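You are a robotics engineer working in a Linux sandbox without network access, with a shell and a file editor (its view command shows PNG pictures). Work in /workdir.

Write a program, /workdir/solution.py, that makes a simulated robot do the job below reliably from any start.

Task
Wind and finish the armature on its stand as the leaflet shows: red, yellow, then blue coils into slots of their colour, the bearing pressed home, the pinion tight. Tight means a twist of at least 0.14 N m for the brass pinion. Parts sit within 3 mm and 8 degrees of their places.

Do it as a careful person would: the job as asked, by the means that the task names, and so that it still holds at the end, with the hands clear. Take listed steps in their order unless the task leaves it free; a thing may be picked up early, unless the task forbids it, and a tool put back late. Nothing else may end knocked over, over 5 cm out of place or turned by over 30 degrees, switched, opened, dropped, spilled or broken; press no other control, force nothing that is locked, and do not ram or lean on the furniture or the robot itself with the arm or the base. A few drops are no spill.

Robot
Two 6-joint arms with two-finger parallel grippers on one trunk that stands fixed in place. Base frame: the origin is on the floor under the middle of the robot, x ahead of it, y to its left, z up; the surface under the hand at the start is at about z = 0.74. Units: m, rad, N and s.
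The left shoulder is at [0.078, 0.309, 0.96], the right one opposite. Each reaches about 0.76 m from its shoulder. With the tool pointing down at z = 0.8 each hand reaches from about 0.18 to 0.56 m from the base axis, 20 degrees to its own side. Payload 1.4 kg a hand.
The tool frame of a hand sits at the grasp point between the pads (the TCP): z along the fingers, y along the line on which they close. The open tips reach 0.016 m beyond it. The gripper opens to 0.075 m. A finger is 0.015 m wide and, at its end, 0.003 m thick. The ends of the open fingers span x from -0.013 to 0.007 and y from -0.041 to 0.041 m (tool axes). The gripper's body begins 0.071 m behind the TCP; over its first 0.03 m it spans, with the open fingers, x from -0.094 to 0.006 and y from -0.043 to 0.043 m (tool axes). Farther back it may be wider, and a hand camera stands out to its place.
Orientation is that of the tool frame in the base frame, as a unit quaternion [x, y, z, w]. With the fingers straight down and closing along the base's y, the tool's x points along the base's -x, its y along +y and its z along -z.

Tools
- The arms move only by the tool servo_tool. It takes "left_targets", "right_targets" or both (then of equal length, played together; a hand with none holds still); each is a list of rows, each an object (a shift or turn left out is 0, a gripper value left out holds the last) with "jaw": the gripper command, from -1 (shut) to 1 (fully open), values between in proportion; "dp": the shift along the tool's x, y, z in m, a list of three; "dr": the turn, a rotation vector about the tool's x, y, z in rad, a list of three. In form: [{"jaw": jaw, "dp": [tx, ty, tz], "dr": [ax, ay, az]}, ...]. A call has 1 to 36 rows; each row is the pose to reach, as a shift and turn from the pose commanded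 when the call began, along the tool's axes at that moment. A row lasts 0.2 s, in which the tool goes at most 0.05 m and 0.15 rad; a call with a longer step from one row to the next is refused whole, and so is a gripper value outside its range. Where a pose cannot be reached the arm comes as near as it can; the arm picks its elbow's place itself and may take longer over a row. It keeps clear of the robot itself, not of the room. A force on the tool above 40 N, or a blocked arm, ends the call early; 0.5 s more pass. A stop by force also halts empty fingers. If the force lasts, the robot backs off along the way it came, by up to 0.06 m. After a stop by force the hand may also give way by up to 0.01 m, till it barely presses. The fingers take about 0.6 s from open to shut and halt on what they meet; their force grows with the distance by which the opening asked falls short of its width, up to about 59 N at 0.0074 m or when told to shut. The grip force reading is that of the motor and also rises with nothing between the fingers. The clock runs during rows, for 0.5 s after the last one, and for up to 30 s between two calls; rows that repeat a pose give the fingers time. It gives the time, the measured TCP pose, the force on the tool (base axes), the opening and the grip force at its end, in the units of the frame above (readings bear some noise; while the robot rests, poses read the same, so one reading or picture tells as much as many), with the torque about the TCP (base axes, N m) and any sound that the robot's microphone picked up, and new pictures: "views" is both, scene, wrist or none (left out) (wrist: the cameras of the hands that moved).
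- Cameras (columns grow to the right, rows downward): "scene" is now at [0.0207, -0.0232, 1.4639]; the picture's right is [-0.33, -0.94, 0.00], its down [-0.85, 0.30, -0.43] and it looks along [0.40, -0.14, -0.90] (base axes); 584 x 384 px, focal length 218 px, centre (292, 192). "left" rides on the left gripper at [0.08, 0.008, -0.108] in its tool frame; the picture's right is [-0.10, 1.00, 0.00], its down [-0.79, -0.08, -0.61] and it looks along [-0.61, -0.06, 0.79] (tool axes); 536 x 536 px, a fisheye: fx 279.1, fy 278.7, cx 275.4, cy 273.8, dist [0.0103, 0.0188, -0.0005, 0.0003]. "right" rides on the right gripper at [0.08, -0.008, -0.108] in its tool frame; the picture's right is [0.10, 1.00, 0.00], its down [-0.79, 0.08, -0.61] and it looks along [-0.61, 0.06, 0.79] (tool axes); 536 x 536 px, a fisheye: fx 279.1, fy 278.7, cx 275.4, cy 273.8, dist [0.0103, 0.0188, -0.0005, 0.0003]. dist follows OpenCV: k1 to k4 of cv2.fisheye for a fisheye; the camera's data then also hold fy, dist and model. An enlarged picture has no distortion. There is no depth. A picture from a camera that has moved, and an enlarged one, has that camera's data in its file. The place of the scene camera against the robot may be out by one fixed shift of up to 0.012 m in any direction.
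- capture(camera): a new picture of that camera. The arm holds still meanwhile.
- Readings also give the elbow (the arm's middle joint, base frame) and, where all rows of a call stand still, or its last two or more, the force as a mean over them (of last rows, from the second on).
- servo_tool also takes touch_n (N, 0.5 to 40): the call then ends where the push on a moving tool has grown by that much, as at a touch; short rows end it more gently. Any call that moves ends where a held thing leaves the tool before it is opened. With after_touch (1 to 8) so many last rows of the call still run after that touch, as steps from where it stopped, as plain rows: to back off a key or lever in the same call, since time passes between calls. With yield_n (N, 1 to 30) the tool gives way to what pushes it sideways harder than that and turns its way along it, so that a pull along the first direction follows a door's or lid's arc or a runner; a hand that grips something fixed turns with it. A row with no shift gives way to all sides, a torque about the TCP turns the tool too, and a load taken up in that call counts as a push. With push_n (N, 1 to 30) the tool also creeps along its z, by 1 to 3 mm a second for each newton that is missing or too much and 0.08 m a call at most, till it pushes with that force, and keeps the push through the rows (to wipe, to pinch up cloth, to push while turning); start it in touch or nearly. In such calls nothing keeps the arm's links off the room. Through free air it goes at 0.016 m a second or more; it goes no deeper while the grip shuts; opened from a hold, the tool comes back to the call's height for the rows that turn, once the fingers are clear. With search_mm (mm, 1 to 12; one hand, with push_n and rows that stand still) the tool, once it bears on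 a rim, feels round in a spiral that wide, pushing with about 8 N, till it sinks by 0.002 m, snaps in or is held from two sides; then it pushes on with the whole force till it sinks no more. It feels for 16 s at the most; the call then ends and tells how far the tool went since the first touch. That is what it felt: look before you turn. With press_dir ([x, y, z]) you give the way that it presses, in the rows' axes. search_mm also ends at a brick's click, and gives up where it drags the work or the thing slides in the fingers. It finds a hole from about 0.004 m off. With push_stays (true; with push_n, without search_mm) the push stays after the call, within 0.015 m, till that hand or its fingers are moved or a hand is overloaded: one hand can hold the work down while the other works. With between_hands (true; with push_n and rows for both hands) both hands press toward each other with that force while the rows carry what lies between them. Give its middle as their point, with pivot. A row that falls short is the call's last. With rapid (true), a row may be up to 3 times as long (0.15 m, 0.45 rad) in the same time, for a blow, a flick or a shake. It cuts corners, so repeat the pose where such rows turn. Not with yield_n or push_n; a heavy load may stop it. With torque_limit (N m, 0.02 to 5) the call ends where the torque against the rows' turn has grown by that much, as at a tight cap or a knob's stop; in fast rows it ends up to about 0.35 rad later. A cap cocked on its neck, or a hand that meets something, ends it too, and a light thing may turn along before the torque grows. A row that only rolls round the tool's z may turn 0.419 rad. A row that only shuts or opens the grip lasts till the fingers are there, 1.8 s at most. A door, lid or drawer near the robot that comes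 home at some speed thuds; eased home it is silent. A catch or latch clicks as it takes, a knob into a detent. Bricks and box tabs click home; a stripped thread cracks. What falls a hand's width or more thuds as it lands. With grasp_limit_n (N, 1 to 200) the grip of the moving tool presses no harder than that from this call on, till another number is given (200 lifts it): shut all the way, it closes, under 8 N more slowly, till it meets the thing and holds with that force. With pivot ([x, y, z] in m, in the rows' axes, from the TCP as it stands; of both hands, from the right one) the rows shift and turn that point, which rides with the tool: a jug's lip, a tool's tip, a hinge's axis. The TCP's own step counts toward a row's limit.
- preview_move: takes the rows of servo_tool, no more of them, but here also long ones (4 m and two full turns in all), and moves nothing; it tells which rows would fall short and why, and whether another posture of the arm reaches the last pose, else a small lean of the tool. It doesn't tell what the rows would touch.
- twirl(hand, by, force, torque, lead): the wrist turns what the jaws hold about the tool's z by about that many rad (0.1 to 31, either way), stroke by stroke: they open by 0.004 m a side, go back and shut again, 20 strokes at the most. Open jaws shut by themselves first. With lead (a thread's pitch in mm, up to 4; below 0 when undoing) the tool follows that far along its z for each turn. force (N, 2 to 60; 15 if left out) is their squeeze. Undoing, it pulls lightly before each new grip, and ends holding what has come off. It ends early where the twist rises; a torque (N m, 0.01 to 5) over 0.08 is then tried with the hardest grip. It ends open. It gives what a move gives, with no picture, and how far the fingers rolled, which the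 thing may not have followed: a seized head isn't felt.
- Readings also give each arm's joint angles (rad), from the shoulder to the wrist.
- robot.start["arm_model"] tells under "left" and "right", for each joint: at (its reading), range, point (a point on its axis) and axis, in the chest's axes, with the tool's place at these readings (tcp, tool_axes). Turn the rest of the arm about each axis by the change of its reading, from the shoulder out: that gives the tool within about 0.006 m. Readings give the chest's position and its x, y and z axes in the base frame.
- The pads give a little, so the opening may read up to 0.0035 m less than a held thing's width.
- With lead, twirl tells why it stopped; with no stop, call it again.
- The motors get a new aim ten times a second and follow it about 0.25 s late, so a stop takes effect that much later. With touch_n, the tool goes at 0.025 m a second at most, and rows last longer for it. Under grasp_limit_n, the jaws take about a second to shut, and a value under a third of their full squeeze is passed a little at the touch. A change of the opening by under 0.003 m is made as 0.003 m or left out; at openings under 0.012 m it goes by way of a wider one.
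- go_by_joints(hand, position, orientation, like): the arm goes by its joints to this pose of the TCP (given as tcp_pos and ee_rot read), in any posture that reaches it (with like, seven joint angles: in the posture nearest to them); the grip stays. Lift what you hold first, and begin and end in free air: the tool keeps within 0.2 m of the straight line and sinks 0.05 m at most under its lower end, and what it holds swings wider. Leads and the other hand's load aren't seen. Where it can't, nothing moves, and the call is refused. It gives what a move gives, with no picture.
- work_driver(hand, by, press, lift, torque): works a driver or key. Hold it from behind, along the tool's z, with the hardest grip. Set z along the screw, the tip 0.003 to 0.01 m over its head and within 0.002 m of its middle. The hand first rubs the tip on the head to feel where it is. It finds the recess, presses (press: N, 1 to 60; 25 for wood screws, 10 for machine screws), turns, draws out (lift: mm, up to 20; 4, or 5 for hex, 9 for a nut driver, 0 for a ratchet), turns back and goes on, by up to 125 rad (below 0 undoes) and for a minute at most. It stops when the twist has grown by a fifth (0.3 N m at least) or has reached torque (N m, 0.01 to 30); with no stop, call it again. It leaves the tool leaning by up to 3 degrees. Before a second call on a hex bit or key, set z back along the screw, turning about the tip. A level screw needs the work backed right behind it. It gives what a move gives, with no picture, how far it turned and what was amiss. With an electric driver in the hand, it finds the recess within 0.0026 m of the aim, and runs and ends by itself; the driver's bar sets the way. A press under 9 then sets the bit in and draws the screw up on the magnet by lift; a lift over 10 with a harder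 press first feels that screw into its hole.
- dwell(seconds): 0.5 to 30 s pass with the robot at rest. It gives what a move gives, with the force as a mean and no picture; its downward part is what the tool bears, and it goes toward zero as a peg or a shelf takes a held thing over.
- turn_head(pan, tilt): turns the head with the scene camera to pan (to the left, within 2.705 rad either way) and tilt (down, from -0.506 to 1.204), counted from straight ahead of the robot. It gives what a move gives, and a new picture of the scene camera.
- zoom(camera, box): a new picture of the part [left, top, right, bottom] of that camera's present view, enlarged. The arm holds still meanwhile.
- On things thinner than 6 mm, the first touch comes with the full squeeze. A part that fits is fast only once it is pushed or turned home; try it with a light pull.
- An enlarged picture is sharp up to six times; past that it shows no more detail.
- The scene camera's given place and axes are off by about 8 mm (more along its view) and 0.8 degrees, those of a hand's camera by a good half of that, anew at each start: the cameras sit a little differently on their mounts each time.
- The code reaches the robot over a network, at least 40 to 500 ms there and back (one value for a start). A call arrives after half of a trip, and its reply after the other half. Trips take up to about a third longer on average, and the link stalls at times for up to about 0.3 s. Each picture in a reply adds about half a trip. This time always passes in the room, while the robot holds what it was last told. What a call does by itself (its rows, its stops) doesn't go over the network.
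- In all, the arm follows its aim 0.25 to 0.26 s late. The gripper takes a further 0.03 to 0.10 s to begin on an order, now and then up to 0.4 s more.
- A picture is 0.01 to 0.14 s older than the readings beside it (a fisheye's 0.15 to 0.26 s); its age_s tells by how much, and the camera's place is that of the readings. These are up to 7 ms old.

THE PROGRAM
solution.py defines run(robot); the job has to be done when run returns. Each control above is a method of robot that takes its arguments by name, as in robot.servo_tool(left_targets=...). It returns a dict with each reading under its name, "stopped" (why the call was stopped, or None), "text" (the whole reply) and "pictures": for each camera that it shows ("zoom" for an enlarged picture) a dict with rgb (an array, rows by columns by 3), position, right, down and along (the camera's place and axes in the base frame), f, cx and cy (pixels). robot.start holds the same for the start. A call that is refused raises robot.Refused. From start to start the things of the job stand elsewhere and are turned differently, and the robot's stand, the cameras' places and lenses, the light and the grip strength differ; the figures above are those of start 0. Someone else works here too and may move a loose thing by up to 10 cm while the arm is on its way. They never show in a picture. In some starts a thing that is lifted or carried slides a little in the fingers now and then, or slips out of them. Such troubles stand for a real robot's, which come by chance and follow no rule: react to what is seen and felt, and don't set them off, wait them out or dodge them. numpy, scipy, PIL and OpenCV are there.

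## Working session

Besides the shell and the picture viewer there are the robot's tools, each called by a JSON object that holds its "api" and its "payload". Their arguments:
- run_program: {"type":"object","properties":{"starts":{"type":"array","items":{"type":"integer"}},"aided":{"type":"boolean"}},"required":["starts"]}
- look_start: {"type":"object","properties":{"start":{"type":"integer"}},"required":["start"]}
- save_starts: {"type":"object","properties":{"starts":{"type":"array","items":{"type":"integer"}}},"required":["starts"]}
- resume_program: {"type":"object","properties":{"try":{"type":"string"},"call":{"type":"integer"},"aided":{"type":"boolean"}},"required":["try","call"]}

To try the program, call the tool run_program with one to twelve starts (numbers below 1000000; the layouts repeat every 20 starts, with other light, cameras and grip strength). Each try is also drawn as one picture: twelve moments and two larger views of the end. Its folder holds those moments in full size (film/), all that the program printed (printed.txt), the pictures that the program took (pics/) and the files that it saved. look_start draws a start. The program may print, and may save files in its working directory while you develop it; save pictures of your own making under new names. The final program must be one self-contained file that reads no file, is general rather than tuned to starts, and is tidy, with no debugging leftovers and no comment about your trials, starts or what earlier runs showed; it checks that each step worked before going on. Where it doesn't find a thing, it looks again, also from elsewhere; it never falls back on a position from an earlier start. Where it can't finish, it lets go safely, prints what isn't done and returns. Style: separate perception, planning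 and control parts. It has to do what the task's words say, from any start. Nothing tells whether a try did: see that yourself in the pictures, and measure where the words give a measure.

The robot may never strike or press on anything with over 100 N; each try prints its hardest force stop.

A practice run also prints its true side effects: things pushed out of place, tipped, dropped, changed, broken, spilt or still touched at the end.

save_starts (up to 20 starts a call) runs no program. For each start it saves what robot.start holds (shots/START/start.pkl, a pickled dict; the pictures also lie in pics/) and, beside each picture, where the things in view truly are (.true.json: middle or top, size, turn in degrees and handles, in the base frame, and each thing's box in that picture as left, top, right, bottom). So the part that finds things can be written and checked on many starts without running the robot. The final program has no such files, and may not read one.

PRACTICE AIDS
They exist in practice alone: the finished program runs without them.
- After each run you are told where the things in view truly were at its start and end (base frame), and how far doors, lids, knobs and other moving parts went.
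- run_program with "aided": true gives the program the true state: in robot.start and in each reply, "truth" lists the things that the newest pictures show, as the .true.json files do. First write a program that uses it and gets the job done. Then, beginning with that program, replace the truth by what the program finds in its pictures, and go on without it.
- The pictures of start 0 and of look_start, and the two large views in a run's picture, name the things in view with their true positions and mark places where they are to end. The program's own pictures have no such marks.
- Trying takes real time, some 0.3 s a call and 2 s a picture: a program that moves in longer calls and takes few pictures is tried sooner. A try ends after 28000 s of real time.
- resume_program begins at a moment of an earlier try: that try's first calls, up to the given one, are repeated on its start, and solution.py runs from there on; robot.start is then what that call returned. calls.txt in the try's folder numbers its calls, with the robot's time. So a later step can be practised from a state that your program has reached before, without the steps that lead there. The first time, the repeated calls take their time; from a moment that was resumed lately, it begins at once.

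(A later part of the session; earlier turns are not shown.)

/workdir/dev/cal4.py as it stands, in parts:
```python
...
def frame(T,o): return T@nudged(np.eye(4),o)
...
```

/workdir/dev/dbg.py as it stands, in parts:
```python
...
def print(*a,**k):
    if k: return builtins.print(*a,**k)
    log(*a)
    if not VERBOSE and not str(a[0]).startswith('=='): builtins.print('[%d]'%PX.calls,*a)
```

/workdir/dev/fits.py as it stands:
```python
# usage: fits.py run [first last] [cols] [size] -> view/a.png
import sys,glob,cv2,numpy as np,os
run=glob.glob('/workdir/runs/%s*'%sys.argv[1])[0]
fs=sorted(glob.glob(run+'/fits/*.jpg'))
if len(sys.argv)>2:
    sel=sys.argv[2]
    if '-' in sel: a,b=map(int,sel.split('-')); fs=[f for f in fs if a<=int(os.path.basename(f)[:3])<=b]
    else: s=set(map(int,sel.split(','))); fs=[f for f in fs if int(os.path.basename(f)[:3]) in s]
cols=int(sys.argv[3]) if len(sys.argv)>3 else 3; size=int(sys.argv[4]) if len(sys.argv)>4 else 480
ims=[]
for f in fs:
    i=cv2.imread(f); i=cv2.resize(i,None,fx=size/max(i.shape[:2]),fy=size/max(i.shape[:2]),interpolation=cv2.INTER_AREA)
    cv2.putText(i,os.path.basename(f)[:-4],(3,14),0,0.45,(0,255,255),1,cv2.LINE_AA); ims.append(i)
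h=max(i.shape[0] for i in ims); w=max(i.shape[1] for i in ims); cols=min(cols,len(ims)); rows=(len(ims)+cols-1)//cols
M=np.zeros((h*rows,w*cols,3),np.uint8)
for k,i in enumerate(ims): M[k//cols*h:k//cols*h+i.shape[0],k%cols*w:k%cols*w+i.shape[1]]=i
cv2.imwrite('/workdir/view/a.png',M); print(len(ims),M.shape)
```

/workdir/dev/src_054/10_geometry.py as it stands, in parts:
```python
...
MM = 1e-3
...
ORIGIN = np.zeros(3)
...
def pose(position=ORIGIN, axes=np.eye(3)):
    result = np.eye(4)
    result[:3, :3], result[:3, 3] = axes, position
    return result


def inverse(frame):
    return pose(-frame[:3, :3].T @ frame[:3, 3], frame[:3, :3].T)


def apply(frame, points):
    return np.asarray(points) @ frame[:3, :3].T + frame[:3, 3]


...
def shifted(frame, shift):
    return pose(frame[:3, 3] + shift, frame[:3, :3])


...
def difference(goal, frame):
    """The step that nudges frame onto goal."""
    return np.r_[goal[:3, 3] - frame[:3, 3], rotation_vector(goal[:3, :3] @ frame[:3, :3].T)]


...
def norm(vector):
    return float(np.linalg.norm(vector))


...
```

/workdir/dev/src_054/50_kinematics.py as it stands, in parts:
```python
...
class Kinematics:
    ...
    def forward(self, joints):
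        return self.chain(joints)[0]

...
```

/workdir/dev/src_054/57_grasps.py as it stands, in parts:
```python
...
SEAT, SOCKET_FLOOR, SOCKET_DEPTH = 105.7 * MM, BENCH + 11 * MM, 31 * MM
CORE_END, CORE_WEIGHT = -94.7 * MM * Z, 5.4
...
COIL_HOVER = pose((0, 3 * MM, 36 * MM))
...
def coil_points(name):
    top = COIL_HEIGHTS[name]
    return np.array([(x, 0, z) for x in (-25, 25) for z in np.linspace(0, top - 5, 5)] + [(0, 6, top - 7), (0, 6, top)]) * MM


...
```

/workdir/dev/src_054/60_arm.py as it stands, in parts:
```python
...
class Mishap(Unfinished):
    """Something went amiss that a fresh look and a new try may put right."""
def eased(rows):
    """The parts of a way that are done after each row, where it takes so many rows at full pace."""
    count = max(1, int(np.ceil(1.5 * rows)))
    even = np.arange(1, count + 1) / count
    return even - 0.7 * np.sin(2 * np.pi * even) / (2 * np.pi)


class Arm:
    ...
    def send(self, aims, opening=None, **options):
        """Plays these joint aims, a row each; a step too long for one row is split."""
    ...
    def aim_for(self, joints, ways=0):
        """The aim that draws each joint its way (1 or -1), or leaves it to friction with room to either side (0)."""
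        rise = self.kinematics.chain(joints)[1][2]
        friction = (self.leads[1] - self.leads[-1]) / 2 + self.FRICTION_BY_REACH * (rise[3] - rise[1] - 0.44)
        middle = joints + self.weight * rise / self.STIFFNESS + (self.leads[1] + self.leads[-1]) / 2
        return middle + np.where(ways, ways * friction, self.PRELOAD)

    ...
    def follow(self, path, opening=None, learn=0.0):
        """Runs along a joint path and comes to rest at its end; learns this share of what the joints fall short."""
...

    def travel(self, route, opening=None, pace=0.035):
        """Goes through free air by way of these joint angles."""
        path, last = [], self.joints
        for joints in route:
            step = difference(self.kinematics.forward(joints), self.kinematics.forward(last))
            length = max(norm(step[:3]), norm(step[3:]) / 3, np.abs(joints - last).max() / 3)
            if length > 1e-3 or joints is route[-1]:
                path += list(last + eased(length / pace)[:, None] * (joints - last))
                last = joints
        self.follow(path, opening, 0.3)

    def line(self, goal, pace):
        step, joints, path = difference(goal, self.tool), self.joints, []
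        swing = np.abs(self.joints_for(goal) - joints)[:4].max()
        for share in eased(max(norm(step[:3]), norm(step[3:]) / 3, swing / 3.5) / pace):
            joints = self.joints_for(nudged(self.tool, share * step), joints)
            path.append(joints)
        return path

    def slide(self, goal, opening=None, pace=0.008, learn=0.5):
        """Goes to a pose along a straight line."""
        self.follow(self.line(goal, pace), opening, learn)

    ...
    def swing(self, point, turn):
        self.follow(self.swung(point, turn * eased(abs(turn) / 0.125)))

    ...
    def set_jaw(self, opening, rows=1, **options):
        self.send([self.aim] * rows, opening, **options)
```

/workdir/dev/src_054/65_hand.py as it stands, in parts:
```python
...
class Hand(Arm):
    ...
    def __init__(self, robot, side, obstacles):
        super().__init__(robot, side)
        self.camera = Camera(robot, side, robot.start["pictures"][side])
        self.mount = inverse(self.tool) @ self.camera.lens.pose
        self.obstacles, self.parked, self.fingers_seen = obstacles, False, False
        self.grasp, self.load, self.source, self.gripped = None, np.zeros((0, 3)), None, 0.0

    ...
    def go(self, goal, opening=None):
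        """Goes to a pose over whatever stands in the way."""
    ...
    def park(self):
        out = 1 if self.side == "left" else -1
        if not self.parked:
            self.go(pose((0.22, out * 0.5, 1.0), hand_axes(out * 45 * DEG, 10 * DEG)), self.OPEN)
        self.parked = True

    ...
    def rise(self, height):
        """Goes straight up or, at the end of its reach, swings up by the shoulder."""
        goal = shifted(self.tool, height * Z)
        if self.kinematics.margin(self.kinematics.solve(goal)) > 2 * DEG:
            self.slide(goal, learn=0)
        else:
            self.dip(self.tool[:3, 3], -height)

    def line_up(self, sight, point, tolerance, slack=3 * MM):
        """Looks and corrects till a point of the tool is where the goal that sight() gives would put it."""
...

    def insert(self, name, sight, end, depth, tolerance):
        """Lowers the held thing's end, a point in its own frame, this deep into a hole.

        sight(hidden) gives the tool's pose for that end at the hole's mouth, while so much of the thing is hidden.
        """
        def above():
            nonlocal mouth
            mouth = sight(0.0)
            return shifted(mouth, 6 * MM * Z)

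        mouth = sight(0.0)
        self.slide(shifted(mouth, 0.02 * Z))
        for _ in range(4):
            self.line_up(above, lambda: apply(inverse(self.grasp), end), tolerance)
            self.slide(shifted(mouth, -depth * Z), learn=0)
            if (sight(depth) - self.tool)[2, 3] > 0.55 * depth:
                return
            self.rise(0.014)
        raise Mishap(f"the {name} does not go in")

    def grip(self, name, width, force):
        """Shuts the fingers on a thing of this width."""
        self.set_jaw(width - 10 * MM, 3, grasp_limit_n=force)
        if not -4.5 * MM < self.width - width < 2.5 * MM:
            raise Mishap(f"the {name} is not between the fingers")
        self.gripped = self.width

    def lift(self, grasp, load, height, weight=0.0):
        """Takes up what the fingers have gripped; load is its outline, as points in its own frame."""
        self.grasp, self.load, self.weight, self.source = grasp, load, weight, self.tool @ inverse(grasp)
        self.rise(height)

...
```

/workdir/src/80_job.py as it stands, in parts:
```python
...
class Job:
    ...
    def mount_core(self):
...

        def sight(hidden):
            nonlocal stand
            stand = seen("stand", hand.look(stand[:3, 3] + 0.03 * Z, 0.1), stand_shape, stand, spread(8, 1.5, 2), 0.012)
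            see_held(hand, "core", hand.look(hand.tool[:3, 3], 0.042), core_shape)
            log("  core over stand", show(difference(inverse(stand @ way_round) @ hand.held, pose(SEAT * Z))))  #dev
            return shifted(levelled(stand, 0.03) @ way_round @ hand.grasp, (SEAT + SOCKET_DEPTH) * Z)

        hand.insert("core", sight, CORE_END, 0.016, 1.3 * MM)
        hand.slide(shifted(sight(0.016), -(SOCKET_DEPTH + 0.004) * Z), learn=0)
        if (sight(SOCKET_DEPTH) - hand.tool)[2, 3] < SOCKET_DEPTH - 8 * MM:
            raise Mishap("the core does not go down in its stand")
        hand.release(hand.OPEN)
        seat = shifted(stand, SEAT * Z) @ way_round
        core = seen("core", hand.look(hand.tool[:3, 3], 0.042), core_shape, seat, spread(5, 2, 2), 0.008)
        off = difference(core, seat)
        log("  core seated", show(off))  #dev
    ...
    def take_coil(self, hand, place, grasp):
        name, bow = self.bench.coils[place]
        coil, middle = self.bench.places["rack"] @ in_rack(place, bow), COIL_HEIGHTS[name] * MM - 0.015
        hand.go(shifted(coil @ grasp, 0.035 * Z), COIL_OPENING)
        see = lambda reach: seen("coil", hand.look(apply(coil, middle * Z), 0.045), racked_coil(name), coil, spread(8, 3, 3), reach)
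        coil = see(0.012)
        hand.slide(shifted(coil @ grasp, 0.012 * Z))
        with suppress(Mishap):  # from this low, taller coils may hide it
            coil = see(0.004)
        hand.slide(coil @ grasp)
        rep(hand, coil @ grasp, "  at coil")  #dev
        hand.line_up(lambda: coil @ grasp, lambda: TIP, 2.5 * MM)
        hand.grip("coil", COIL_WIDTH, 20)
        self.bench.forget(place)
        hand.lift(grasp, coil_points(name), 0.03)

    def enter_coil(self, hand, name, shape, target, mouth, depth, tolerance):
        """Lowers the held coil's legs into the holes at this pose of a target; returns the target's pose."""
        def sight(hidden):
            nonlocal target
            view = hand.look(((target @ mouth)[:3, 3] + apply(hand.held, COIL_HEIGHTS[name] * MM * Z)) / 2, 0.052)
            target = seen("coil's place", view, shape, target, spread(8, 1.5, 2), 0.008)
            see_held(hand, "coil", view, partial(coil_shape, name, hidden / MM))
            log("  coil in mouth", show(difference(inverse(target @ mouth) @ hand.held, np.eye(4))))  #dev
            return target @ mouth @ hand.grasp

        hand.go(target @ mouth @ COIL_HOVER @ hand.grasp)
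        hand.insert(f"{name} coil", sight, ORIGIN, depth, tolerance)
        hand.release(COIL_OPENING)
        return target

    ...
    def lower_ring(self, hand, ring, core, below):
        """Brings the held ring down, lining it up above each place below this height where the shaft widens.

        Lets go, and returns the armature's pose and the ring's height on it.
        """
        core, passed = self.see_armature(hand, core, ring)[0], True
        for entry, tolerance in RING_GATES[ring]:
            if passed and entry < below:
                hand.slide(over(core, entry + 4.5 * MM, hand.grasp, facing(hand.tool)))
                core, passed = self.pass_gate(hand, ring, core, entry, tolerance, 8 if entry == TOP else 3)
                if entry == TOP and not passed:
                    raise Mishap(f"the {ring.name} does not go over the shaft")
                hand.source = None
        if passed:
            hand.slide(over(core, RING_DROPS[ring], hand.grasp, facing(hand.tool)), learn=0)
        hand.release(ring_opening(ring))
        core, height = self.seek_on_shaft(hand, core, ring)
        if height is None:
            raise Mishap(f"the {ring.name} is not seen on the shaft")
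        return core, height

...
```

```bash
cd /workdir && cat > dev/t.py <<'E'
exec(open('/workdir/dev/dv.py').read())
import re
for d in sorted(glob.glob('/workdir/runs/05[14]_*')):
    calls=[l.split() for l in open(d+'/calls.txt') if l[0].isdigit()]
    zs=[int(c[0]) for c in calls if c[3] in('zoom',)]
    js=sorted(glob.glob(d+'/pics/*_zoom.json'))
    rep={int(m[1]):m[2] for m in re.finditer(r'^\[(\d+)\] (.*?)(?=^\[|\Z)',open(d+'/replies.txt').read(),re.S|re.M)}
    start={s:json.load(open(d+'/pics/000_%s.json'%s)) for s in('left','right')}
    out=[]; rel={'left':[],'right':[]}
    for c,j in zip(zs,js):
        side=re.search(r"'camera': '(\w+)'",rep[c])[1]
        if side=='scene': continue
        k=c
        while 'tcp_pos' not in rep[k]: k-=1
        g=lambda n: np.array(eval(re.search(side+'_'+n+r': (.*)',rep[k])[1]))
        T=pose(g('tcp_pos'),Rotation.from_quat(g('ee_rot')).as_matrix())
        rel[side].append((c,apply(inverse(T),np.array(json.load(open(j))['position']))))
    for side,r in rel.items():
        med=np.median([p for c,p in r],0)
        out+=['%d%s %.1f'%(c,side[0],norm(p-med)/MM) for c,p in r if norm(p-med)>0.7*MM]
    print(d[-11:],len(zs),len(js),out)
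E
python3 dev/t.py
```

```text
051_start40 186 186 []
051_start41 84 84 ['61l 1.2', '63l 0.9']
051_start44 198 198 ['65l 0.7', '73l 0.9', '79l 0.8', '81l 0.7', '129l 1.0', '131l 1.5', '183l 1.2', '191l 1.8', '193l 1.4', '89r 0.8']
051_start45 216 216 ['66l 0.7', '82l 0.8', '89l 0.8', '91l 0.8', '137l 1.0', '139l 1.3', '151l 0.8', '199l 1.0', '201l 1.1', '25r 0.7', '36r 0.7', '37r 0.7', '116r 2.2', '436r 1.0', '437r 1.0']
051_start46 189 189 ['67l 0.8', '69l 0.7', '71l 0.7', '73l 0.8', '128l 1.3', '130l 1.4', '140l 0.8', '191l 1.0', '193l 1.2', '109r 2.3']
051_start47 201 201 ['20l 0.8', '22l 1.0', '68l 0.8', '70l 1.1', '72l 1.0', '75l 1.1', '77l 1.0', '79l 0.9', '123l 1.8', '125l 1.7', '164l 0.8', '185l 2.0', '187l 1.4', '225r 0.8', '226r 0.8', '507r 0.7']
051_start48 202 202 ['60l 0.8', '68l 1.0', '70l 0.8', '72l 1.0', '74l 1.0', '76l 0.7', '125l 1.5', '127l 1.8', '198l 1.3', '200l 1.3', '367r 0.7', '368r 0.7']
051_start49 225 225 ['23l 0.7', '102l 1.0', '104l 1.2', '106l 0.9', '115l 0.9', '117l 1.1', '119l 0.7', '121l 0.8', '149l 2.0', '151l 2.2', '157l 0.9', '159l 1.0', '164l 1.2', '166l 0.9', '201l 0.8', '220l 1.6', '222l 1.7', '486r 1.0', '521r 0.7', '522r 0.7', '529r 0.8', '530r 0.8', '562r 0.8', '563r 0.8', '572r 1.0', '573r 1.0', '583r 0.8', '584r 0.8']
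051_start50 239 239 ['22l 1.0', '102l 1.2', '104l 1.2', '106l 1.0', '108l 1.3', '110l 1.1', '112l 1.1', '163l 2.0', '165l 1.3', '175l 1.0', '177l 0.8', '181l 0.9', '190r 1.4', '259r 2.0', '267r 0.8', '269r 0.7']
051_start51 197 197 ['22l 1.0', '79l 0.8', '81l 0.7', '87l 0.7', '89l 0.9', '91l 1.7', '95l 0.9', '97l 0.9', '100l 1.1', '102l 0.9', '104l 0.9', '129l 1.5', '131l 1.4', '205l 1.6', '207l 1.2', '238r 1.4', '463r 0.7', '464r 0.7']
051_start52 274 274 ['21l 0.8', '67l 0.7', '73l 0.9', '75l 1.1', '77l 1.0', '79l 1.0', '81l 1.0', '127l 2.1', '129l 1.9', '172l 0.9', '195l 1.7', '197l 1.6', '107r 0.9', '664r 0.9', '665r 0.9']
051_start53 204 204 ['62l 0.8', '74l 0.8', '132l 1.2', '134l 1.3', '192l 0.7', '204l 1.6', '206l 1.3']
054_start40 219 219 ['71l 0.9', '77l 3.1', '79l 1.0', '81l 0.9', '83l 1.0', '85l 1.1', '132l 1.2', '134l 1.2', '142l 0.8', '144l 0.8', '146l 0.8', '148l 0.8', '205l 1.8', '207l 1.4', '215l 0.8', '219l 0.7', '223l 0.7', '122r 0.9']
054_start41 204 204 ['69l 1.2', '76l 0.7', '80l 0.9', '131l 1.4', '133l 1.5', '145l 0.9', '199l 1.4', '201l 1.2', '211l 0.8', '154r 1.5']
054_start52 253 253 ['66l 0.8', '74l 0.8', '80l 0.7', '135l 2.0', '137l 2.1', '145l 0.8', '178l 0.9', '195l 1.9', '197l 1.5']
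054_start54 66 66 ['82l 1.0', '84l 0.9', '104l 0.8']
054_start55 217 217 ['88l 0.8', '90l 0.9', '92l 0.9', '94l 0.8', '96l 1.1', '100l 0.8', '102l 0.7', '189l 1.5', '191l 1.4', '197l 0.9', '199l 0.9', '201l 0.8', '203l 0.9', '267l 1.7', '269l 1.5', '132r 7.1', '210r 1.4']
054_start56 199 199 ['60l 0.9', '68l 1.1', '70l 1.2', '72l 1.3', '74l 1.1', '76l 0.9', '128l 1.7', '130l 1.7', '142l 0.7', '200l 1.7', '202l 1.6', '214l 0.8', '151r 0.8', '462r 0.8', '463r 0.8']
054_start57 222 222 ['91l 1.2', '93l 0.9', '95l 0.8', '99l 0.9', '101l 1.0', '103l 1.0', '114l 0.7', '125l 0.7', '156l 1.3', '158l 1.8', '222l 1.5', '224l 1.7']
054_start58 206 206 ['74l 0.7', '82l 0.9', '84l 0.8', '127l 1.0', '129l 1.2', '135l 0.7', '169l 0.8', '188l 1.5', '190l 1.1']
054_start59 222 222 ['85l 1.1', '149l 1.4', '151l 1.4', '157l 0.7', '164l 0.9', '225l 1.1', '227l 1.3', '364r 0.7', '365r 0.7']
054_start60 225 225 ['79l 1.0', '81l 0.7', '83l 0.7', '85l 0.9', '87l 0.9', '137l 1.1', '139l 1.5', '201l 0.9', '203l 1.3', '243r 0.9', '454r 0.7', '455r 0.7']
054_start61 208 208 ['90l 0.8', '94l 0.9', '96l 0.8', '98l 1.0', '108l 0.7', '133l 1.1', '135l 1.1', '143l 0.7', '186l 0.8', '205l 1.3', '207l 1.3', '28r 0.7']
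054_start62 207 207 ['71l 0.8', '135l 1.2', '137l 1.1', '199l 1.1', '201l 1.3']
```

```bash
cd /workdir && cat > dev/t.py <<'E'
exec(open('/workdir/dev/dv.py').read())
rows=[]
for d in sorted(glob.glob('/workdir/runs/05[14]_*')+glob.glob('/workdir/runs/04[456]_*')):
    f=open(d+'/moves.pkl','rb'); out=[]
    while True:
        try: m=pickle.load(f)
        except EOFError: break
        c,side,q0,path,q,leads,w,learn,aim=m
        e=(path[-1]-q)
        if learn==0.3 and len(path)>7:
            rows.append((path[-8:,2].min(),path[-1,2],np.abs(np.diff(path[-8:,2])).max(),e[1],e[2],len(path),side=='left'))
r=np.array(rows)
for lo,hi in ((0,.4),(.4,.5),(.5,.6),(.6,.7),(.7,.9),(.9,1.2),(1.2,3)):
  for a,b in ((0,.04),(.04,.08),(.08,.2)):
    s=r[(r[:,0]>=lo)&(r[:,0]<hi)&(r[:,2]>=a)&(r[:,2]<b)]
    if len(s): print('minq3 %.1f-%.1f rate %.2f-%.2f n %4d  e2 %5.1f %5.1f  e3 mean %5.1f max %5.1f'%(lo,hi,a,b,len(s),s[:,3].mean()*1e3,np.abs(s[:,3]).max()*1e3,s[:,4].mean()*1e3,np.abs(s[:,4]).max()*1e3))
print(r[(np.abs(r[:,4])>0.025)])
E
python3 dev/t.py
```

```text
minq3 0.0-0.4 rate 0.08-0.20 n    5  e2   3.6  39.0  e3 mean  -9.7 max  46.8
minq3 0.4-0.5 rate 0.04-0.08 n    5  e2 -15.4  37.0  e3 mean   8.8 max  46.8
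minq3 0.4-0.5 rate 0.08-0.20 n   38  e2  -1.0  44.1  e3 mean  -8.0 max  44.2
minq3 0.5-0.6 rate 0.00-0.04 n    1  e2 -25.0  25.0  e3 mean  14.9 max  14.9
minq3 0.5-0.6 rate 0.04-0.08 n    2  e2  -3.3   7.8  e3 mean  -7.5 max  19.0
minq3 0.5-0.6 rate 0.08-0.20 n   34  e2  -3.4  36.0  e3 mean  -4.5 max  26.1
minq3 0.6-0.7 rate 0.00-0.04 n   10  e2  -2.8  20.8  e3 mean  -7.7 max  26.3
minq3 0.6-0.7 rate 0.04-0.08 n   17  e2  -3.5  29.0  e3 mean  -8.5 max  22.5
minq3 0.6-0.7 rate 0.08-0.20 n   58  e2  -5.6  38.9  e3 mean  -2.6 max  24.2
minq3 0.7-0.9 rate 0.00-0.04 n   33  e2  -3.0  17.6  e3 mean   4.7 max  17.3
minq3 0.7-0.9 rate 0.04-0.08 n   18  e2  -3.1  15.5  e3 mean  -2.7 max  17.3
minq3 0.7-0.9 rate 0.08-0.20 n   74  e2  -2.7  29.3  e3 mean  -1.9 max  41.1
minq3 0.9-1.2 rate 0.00-0.04 n  202  e2  -3.4  23.2  e3 mean   2.6 max  20.2
minq3 0.9-1.2 rate 0.04-0.08 n   81  e2  -1.3  21.5  e3 mean  -0.8 max  18.7
minq3 0.9-1.2 rate 0.08-0.20 n   49  e2   0.2  20.9  e3 mean   0.0 max  21.1
minq3 1.2-3.0 rate 0.00-0.04 n  857  e2   3.2  26.4  e3 mean   1.2 max  28.2
minq3 1.2-3.0 rate 0.04-0.08 n  263  e2  -0.3  15.4  e3 mean   0.0 max  20.7
minq3 1.2-3.0 rate 0.08-0.20 n  219  e2  -1.8  18.3  e3 mean   1.8 max  24.8
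[[ 0.7    1.227  0.112  0.027 -0.03  42.     1.   ]
 [ 0.472  0.794  0.106  0.032 -0.037 43.     1.   ]
 [ 0.458  0.794  0.111  0.034 -0.044 43.     1.   ]
 [ 0.446  0.794  0.115  0.034 -0.039 43.     1.   ]
 [ 0.417  0.794  0.099  0.032 -0.032 44.     1.   ]
 [ 0.693  0.712  0.01   0.006 -0.026 49.     1.   ]
 [ 0.479  0.948  0.1   -0.004  0.025 47.     1.   ]
 [ 1.716  1.763  0.011  0.013 -0.028 28.     1.   ]
 [ 0.47   0.604  0.071 -0.037  0.047 39.     1.   ]
 [ 0.771  0.771  0.083  0.011 -0.027 17.     0.   ]
 [ 0.448  0.609  0.058 -0.029  0.037 41.     1.   ]
 [ 0.556  1.114  0.118  0.036 -0.026 23.     0.   ]
 [ 0.466  0.957  0.105 -0.004 -0.029 44.     1.   ]
 [ 0.369  0.777  0.107  0.039 -0.047 45.     1.   ]
 [ 0.792  1.294  0.103 -0.025 -0.041 42.     1.   ]
 [ 1.723  1.758  0.008  0.006 -0.027 38.     1.   ]
 [ 0.408  0.782  0.098  0.035 -0.038 41.     1.   ]
 [ 0.467  0.79   0.107  0.038 -0.033 42.     1.   ]]
```

```bash
cd /workdir && for d in runs/04[0456]_* runs/05[14]_*; do n=$(grep -c "left the tool" $d/log.txt); if [ $n -gt 0 ]; then echo "$d"; grep -E "^\[[0-9]+\] ---|left the tool|heard" $d/log.txt | grep -v "trying again\|snap" | grep -B1 -E "left the tool|heard" | cut -c1-110 | grep -v "^--$" | head -6; fi; done; ls -d runs/04[0456]_* runs/05[14]_* | wc -l
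```

```text
runs/040_start11
[95] --- yellow 2 None 0 right 40 -9.1
[106]    [106] STOPPED stopped in row 21 (right hand): the held thing left the tool; the commanded pose is now
[106]    [106] heard thud
runs/040_start4
[358] --- pinion right 20 -29 27
[365]    [365] STOPPED stopped in row 9 (right hand): the held thing left the tool; the commanded pose is now 
runs/046_start36
[102] --- yellow 2 0 right 44 -17.8
[112]    [112] STOPPED stopped in row 13 (right hand): the held thing left the tool; the commanded pose is now
runs/051_start50
[477] --- pinion right 20 -20 27
[485]    [485] STOPPED stopped in row 9 (right hand): the held thing left the tool; the commanded pose is now 
runs/054_start54
[78] --- red 1 0 left 40 -31.8
[111]    [111] STOPPED stopped in row 10 (left hand): the held thing left the tool; the commanded pose is now 
64
```

```bash
cd /workdir && grep -h "trying again\|stopped," runs/04[0456]_*/log.txt runs/05[14]_*/log.txt | sed 's/^\[[0-9]*\] *//; s/; not done.*//; s/row [0-9]*//' | sort | uniq -c | sort -rn | cut -c1-150; awk -F'[][]' '$2>=28 && $2<=60' runs/045_start39/log.txt | cut -c1-150
```

```text
     12 trying again: the pinion is not seen where it should be
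      9 trying again: the armature leans in its stand
      6 trying again: the coil's place is not seen where it should be
      6 trying again: the coil is not seen where it should be
      6 stopped, since it went amiss too often
      4 trying again: the collar is not between the fingers
      4 trying again: the band is not seen where it should be
      4 trying again: stopped in  (right hand): the held thing left the tool; the commanded pose is now the measured one
      3 stopped, since a yellow coil is missing
      2 trying again: the left hand does not come to rest where it should
      2 trying again: the bearing is not seen where it should be
      2 stopped, since a red coil is missing
      1 trying again: the yellow coil does not go in
      1 trying again: the right arm cannot reach [0.53 0.07 0.81]
      1 trying again: the fan is not seen where it should be
      1 trying again: the core is not seen where it should be
      1 trying again: the core does not sit in its stand
      1 trying again: the collar is not seen where it should be
      1 trying again: the collar is not seen in the fingers
      1 trying again: the collar does not come to rest over the shaft
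      1 trying again: the blue coil is not down in its slots
      1 trying again: stopped in  (left hand): the force on the tool passed its limit at 40 N (the readings are from after the stop); the commanded po
      1 stopped, since the core is nowhere to be seen
      1 stopped, since no hand can bring a yellow coil to its slots
      1 stopped, since max() iterable argument is empty
[37]   in hand 0.96 [ 0.1  0.1 -2.5] [ 0.1 -0.5  3.3]
[40]   in hand 0.96 [ 0.  0. -0.] [-0. -0.  0.]
[44] trying again: the core is not seen where it should be
[50]   found band [ 463.5 -420.3  740. ] 0.80 0.96
[51]   found fan [ 368.1 -326.   740. ] 0.93 1.00
[52]   found bearing [ 399.  -405.2  740. ] 0.83 0.76
[53]   found pinion [ 598.  -376.1  740. ] 0.81 0.82
[60]   found collar [ 383.6 -322.   740. ] 0.42 0.30
```

```bash
cd /workdir && awk '/^\[41\]/,/^\[48\]/' runs/045_start39/replies.txt | grep -E "^\[|right_tcp_pos|right_force|right_width|stopped|heard" | cut -c1-150; python3 dev/fits.py 045_start39 36-44 4 300; grep -E "^\[(3[6-9]|4[0-4])\]" runs/045_start39/fits/log.txt | cut -c1-120
```

```text
[41] servo_tool {'right_targets': 13}
right_tcp_pos: [0.4747, -0.1005, 0.8726]
right_force: [3.1, -0.6, 0.9]
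right_width: 0.0599
[42] servo_tool {'right_targets': 2}
right_tcp_pos: [0.4755, -0.1009, 0.8731]
right_force: [4.1, 0.5, 0.5]
right_width: 0.0599
[43] servo_tool {'right_targets': 3}
right_tcp_pos: [0.4754, -0.1006, 0.8731]
right_force: [-0.6, -1.1, -0.9]
right_width: 0.0748
[44] zoom {'camera': 'right', 'box': [187, 183, 368, 364]}
[45] servo_tool {'right_targets': 1}
right_tcp_pos: [0.4754, -0.1005, 0.8732]
right_force: [0.3, -1.0, -0.6]
right_width: 0.0748
[46] servo_tool {'right_targets': 3}
right_tcp_pos: [0.4754, -0.1004, 0.8732]
right_force: [0.5, -1.1, -0.5]
right_width: 0.0748
[47] servo_tool {'right_targets': 9}
right_tcp_pos: [0.4758, -0.1002, 0.9017]
right_force: [-2.2, -1.6, -1.8]
right_width: 0.0748
[48] servo_tool {'right_targets': 24}
5 (600, 1200, 3)
[36] stand share 0.74 off [-0.3  2.9  3.6] [ 0.5 -0.3  0.1] doubt [0.1 0.1 0.2] [0.2 0.2 0.1]
[37] core share 0.96 off [ 1.1  2.  -0.7] [ 0.1 -0.5  3.3] doubt [0.1 0.  0.1] [0.1 0.1 0.1]
[39] stand share 0.74 off [-0.6 -0.2 -0.1] [ 0.   0.1 -0. ] doubt [0.1 0.1 0.2] [0.2 0.2 0.1]
[40] core share 0.96 off [ 0.  0. -0.] [-0. -0.  0.] doubt [0.1 0.  0.1] [0.1 0.1 0.1]
[44] core share 0.02 off [3.2 7.1 6.5] [ 0.1 -0.5  0.3] doubt [2.  0.3 1.8] [1.9 1.8 1.8]
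[44] core share 0.02 off [ 2.2 13.7  5.9] [-0.3 -0.4  1. ] doubt [3.2 0.9 2.6] [1.8 2.  1.9]
[44] core share 0.02 off [ 2.5 13.5  4.3] [-0.4 -0.2  0.8] doubt [3.1 0.9 2.6] [1.8 2.  2. ]
[44] core share 0.02 off [-2.8 21.6  4.2] [-0.1 -0.5  1.6] doubt [3.6 1.2 3.3] [2.  2.  1.9]
```

View /workdir/view/a.png

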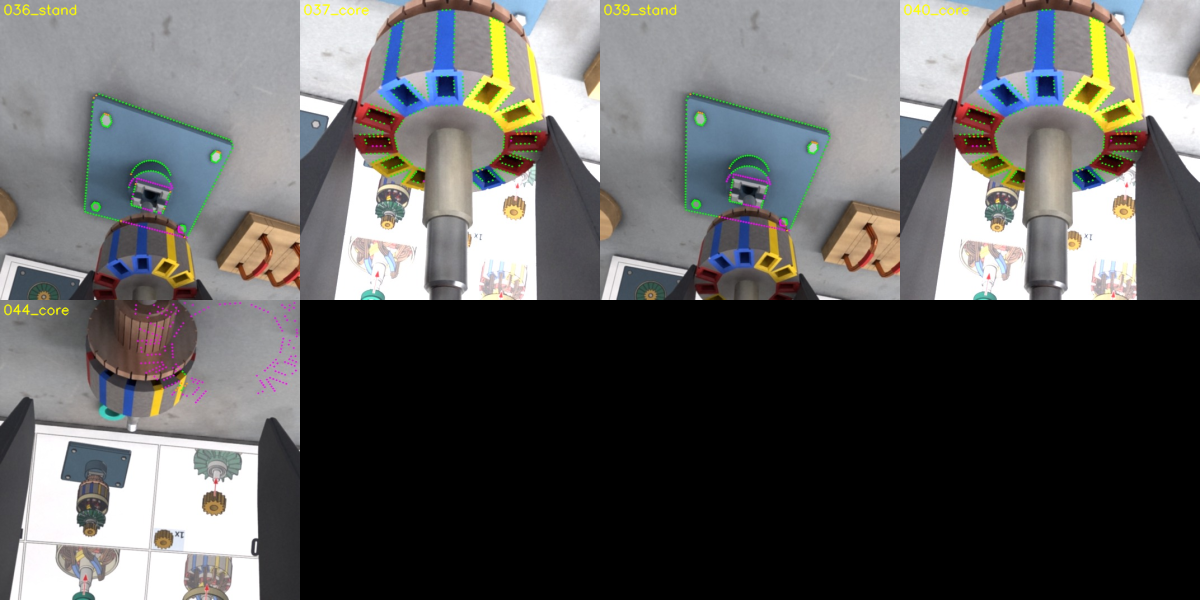

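```bash
cd /workdir && python3 - <<'E'
p='src/60_arm.py'; s=open(p).read()
old=s[s.index('    def travel(self'):s.index('    def line(self')]
new='''    def legs(self, route, pace):
        """The joint path by way of these waypoints, eased at each."""
        path, last = [], self.joints
        for joints in route:
            step = difference(self.kinematics.forward(joints), self.kinematics.forward(last))
            length = max(norm(step[:3]), norm(step[3:]) / 3, np.abs(joints - last).max() / 3)
            if length > 1e-3 or joints is route[-1]:
                path += list(last + eased(length / pace)[:, None] * (joints - last))
                last = joints
        return path

    def travel(self, route, opening=None):
        """Goes through free air; the way down from the last waypoint is slower, so that the arm does not swing."""
        if len(route) > 1:
            self.follow(self.legs(route[:-1], 0.035), opening)
        self.follow(self.legs(route[-1:], 0.018 if len(route) > 1 else 0.035), opening, 0.3)

'''
s=s.replace(old,new); open(p,'w').write(s)

p='src/65_hand.py'; s=open(p).read()
old=s[s.index('    def insert(self'):s.index('    def grip(self')]
new='''    def insert(self, name, sight, end, hover, depth, tolerance):
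        """Lowers the held thing's end, a point in its own frame, from its hover over a hole this deep into it.

        sight(hidden) gives the tool's pose for that end at the hole's mouth, while so much of the thing is hidden.
        """
        def above(height):
            nonlocal mouth
            mouth = sight(0.0)
            return shifted(mouth, height * Z)

        mouth, point = None, lambda: apply(inverse(self.grasp), end)
        for _ in range(4):
            with suppress(Mishap):
                for _ in range(3):
                    goal = above(hover)
                    if norm((apply(goal, point()) - apply(self.tool, point()))[:2]) < 6 * MM:
                        break
                    self.slide(goal)
                self.slide(shifted(mouth, 0.02 * Z))
                self.line_up(partial(above, 6 * MM), point, tolerance)
                self.slide(shifted(mouth, -depth * Z), learn=0)
                if (sight(depth) - self.tool)[2, 3] > 0.55 * depth:
                    return
            if not self.holds():
                raise Mishap(f"the {name} has left the fingers")
            self.rise(0.025)
        raise Mishap(f"the {name} does not go in")

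'''
s=s.replace(old,new)
old=s[s.index('    def lift(self'):]
new='''    def holds(self):
        self.set_jaw(None, 2)
        return abs(self.width - self.gripped) < 3.5 * MM

    def lift(self, grasp, load, height, weight=0.0, put_back=None):
        """Takes up what the fingers have gripped; load is its outline, as points in its own frame."""
        self.grasp, self.load, self.weight = grasp, load, weight
        self.put_back = put_back or partial(self.set_down, self.held)
        self.rise(height)

    def set_down(self, place):
        """Brings the held thing to this pose by the readings alone."""
        self.go(shifted(place @ self.grasp, 0.04 * Z))
        self.slide(place @ self.grasp, learn=0)

    def release(self, opening):
        if self.weight:
            self.weight = 0.0
            self.send([self.aim_for(self.joints)] * 2)
        self.set_jaw(min(opening, self.OPEN), 3)
        self.grasp = self.put_back = None

    def withdraw(self):
        """Puts back where it came from what is still carried, lets go and parks."""
        if self.parked:
            return
        if self.holds() and self.put_back:
            with suppress(Unfinished):
                self.rise(0.03)
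                self.put_back()
        if self.width < self.gripped - 3.5 * MM:
            self.weight = 0.0
        self.release(self.width + 14 * MM)
        with suppress(Unfinished):
            self.rise(0.03)
        self.park()

'''
s=s.replace(old,new+"\n")
s=s.replace("self.grasp, self.load, self.source, self.gripped = None,","self.grasp, self.load, self.put_back, self.gripped = None,")
open(p,'w').write(s)

p='src/80_job.py'; s=open(p).read()
s=s.replace('hand.insert("core", sight, CORE_END, 0.016, 1.3 * MM)','hand.insert("core", sight, CORE_END, 0.055 - SOCKET_DEPTH, 0.016, 1.3 * MM)')
s=s.replace('hand.insert(f"{name} coil", sight, ORIGIN, depth, tolerance)','hand.insert(f"{name} coil", sight, ORIGIN, COIL_HOVER[2, 3], depth, tolerance)')
s=s.replace('hand.lift(grasp, coil_points(name), 0.03)','hand.lift(grasp, coil_points(name), 0.03, put_back=partial(self.rack_coil, hand, name, place, bow))')
s=s.replace('hand.source = None','hand.put_back = None')
open(p,'w').write(s)
E
tail -5 src/65_hand.py; grep -n "source" src/*.py; cat dev/sumlog.py; ./build.sh dev/full.py
```

```text
        with suppress(Unfinished):
            self.rise(0.03)
        self.park()


# usage: sumlog.py RUN : one summary per start
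import sys,glob,re
for d in sorted(glob.glob('/workdir/runs/%s_start*'%sys.argv[1]),key=lambda d:int(d.split('start')[1])):
    try: L=open(d+'/log.txt').read().splitlines()
    except Exception as e: print(d,e); continue
    ck=[l.split()[3] for l in L if '== checkpoint' in l]
    tw=[l.split()[2] for l in L if 'twist' in l]
    sh=[float(m[1]) for l in L if (m:=re.search(r'in hand ([\d.]+)',l))]
    cs=[m[1] for l in L if (m:=re.search(r'coil seated ([\d.]+)',l))]
    on=[m[1] for l in L if (m:=re.search(r'on shaft ([\d.]+)',l))]
    print(d.split('/')[-1],'last',ck[-1:] ,'twist',tw[-1:],len(tw),'minhand',min(sh or [0]),'coil',min(cs or ['-']),'shaft',min(on or ['-']),'dips',sum('dipped' in l for l in L),'aims',sum('on core' in l for l in L),'pushes',sum('pushed' in l for l in L))
    for l in L:
        m=re.search(r'in hand [\d.]+ \[(.*?)\] \[(.*?)\]',l)
        if m and (max(abs(float(x)) for x in m[1].split())>2.0 or max(abs(float(x)) for x in m[2].split()[:2])>4) or re.search('FINGERS|STOPPED|trying|stopped|Trace|heard (?!snap)',l): print('     ',l[:170])
```

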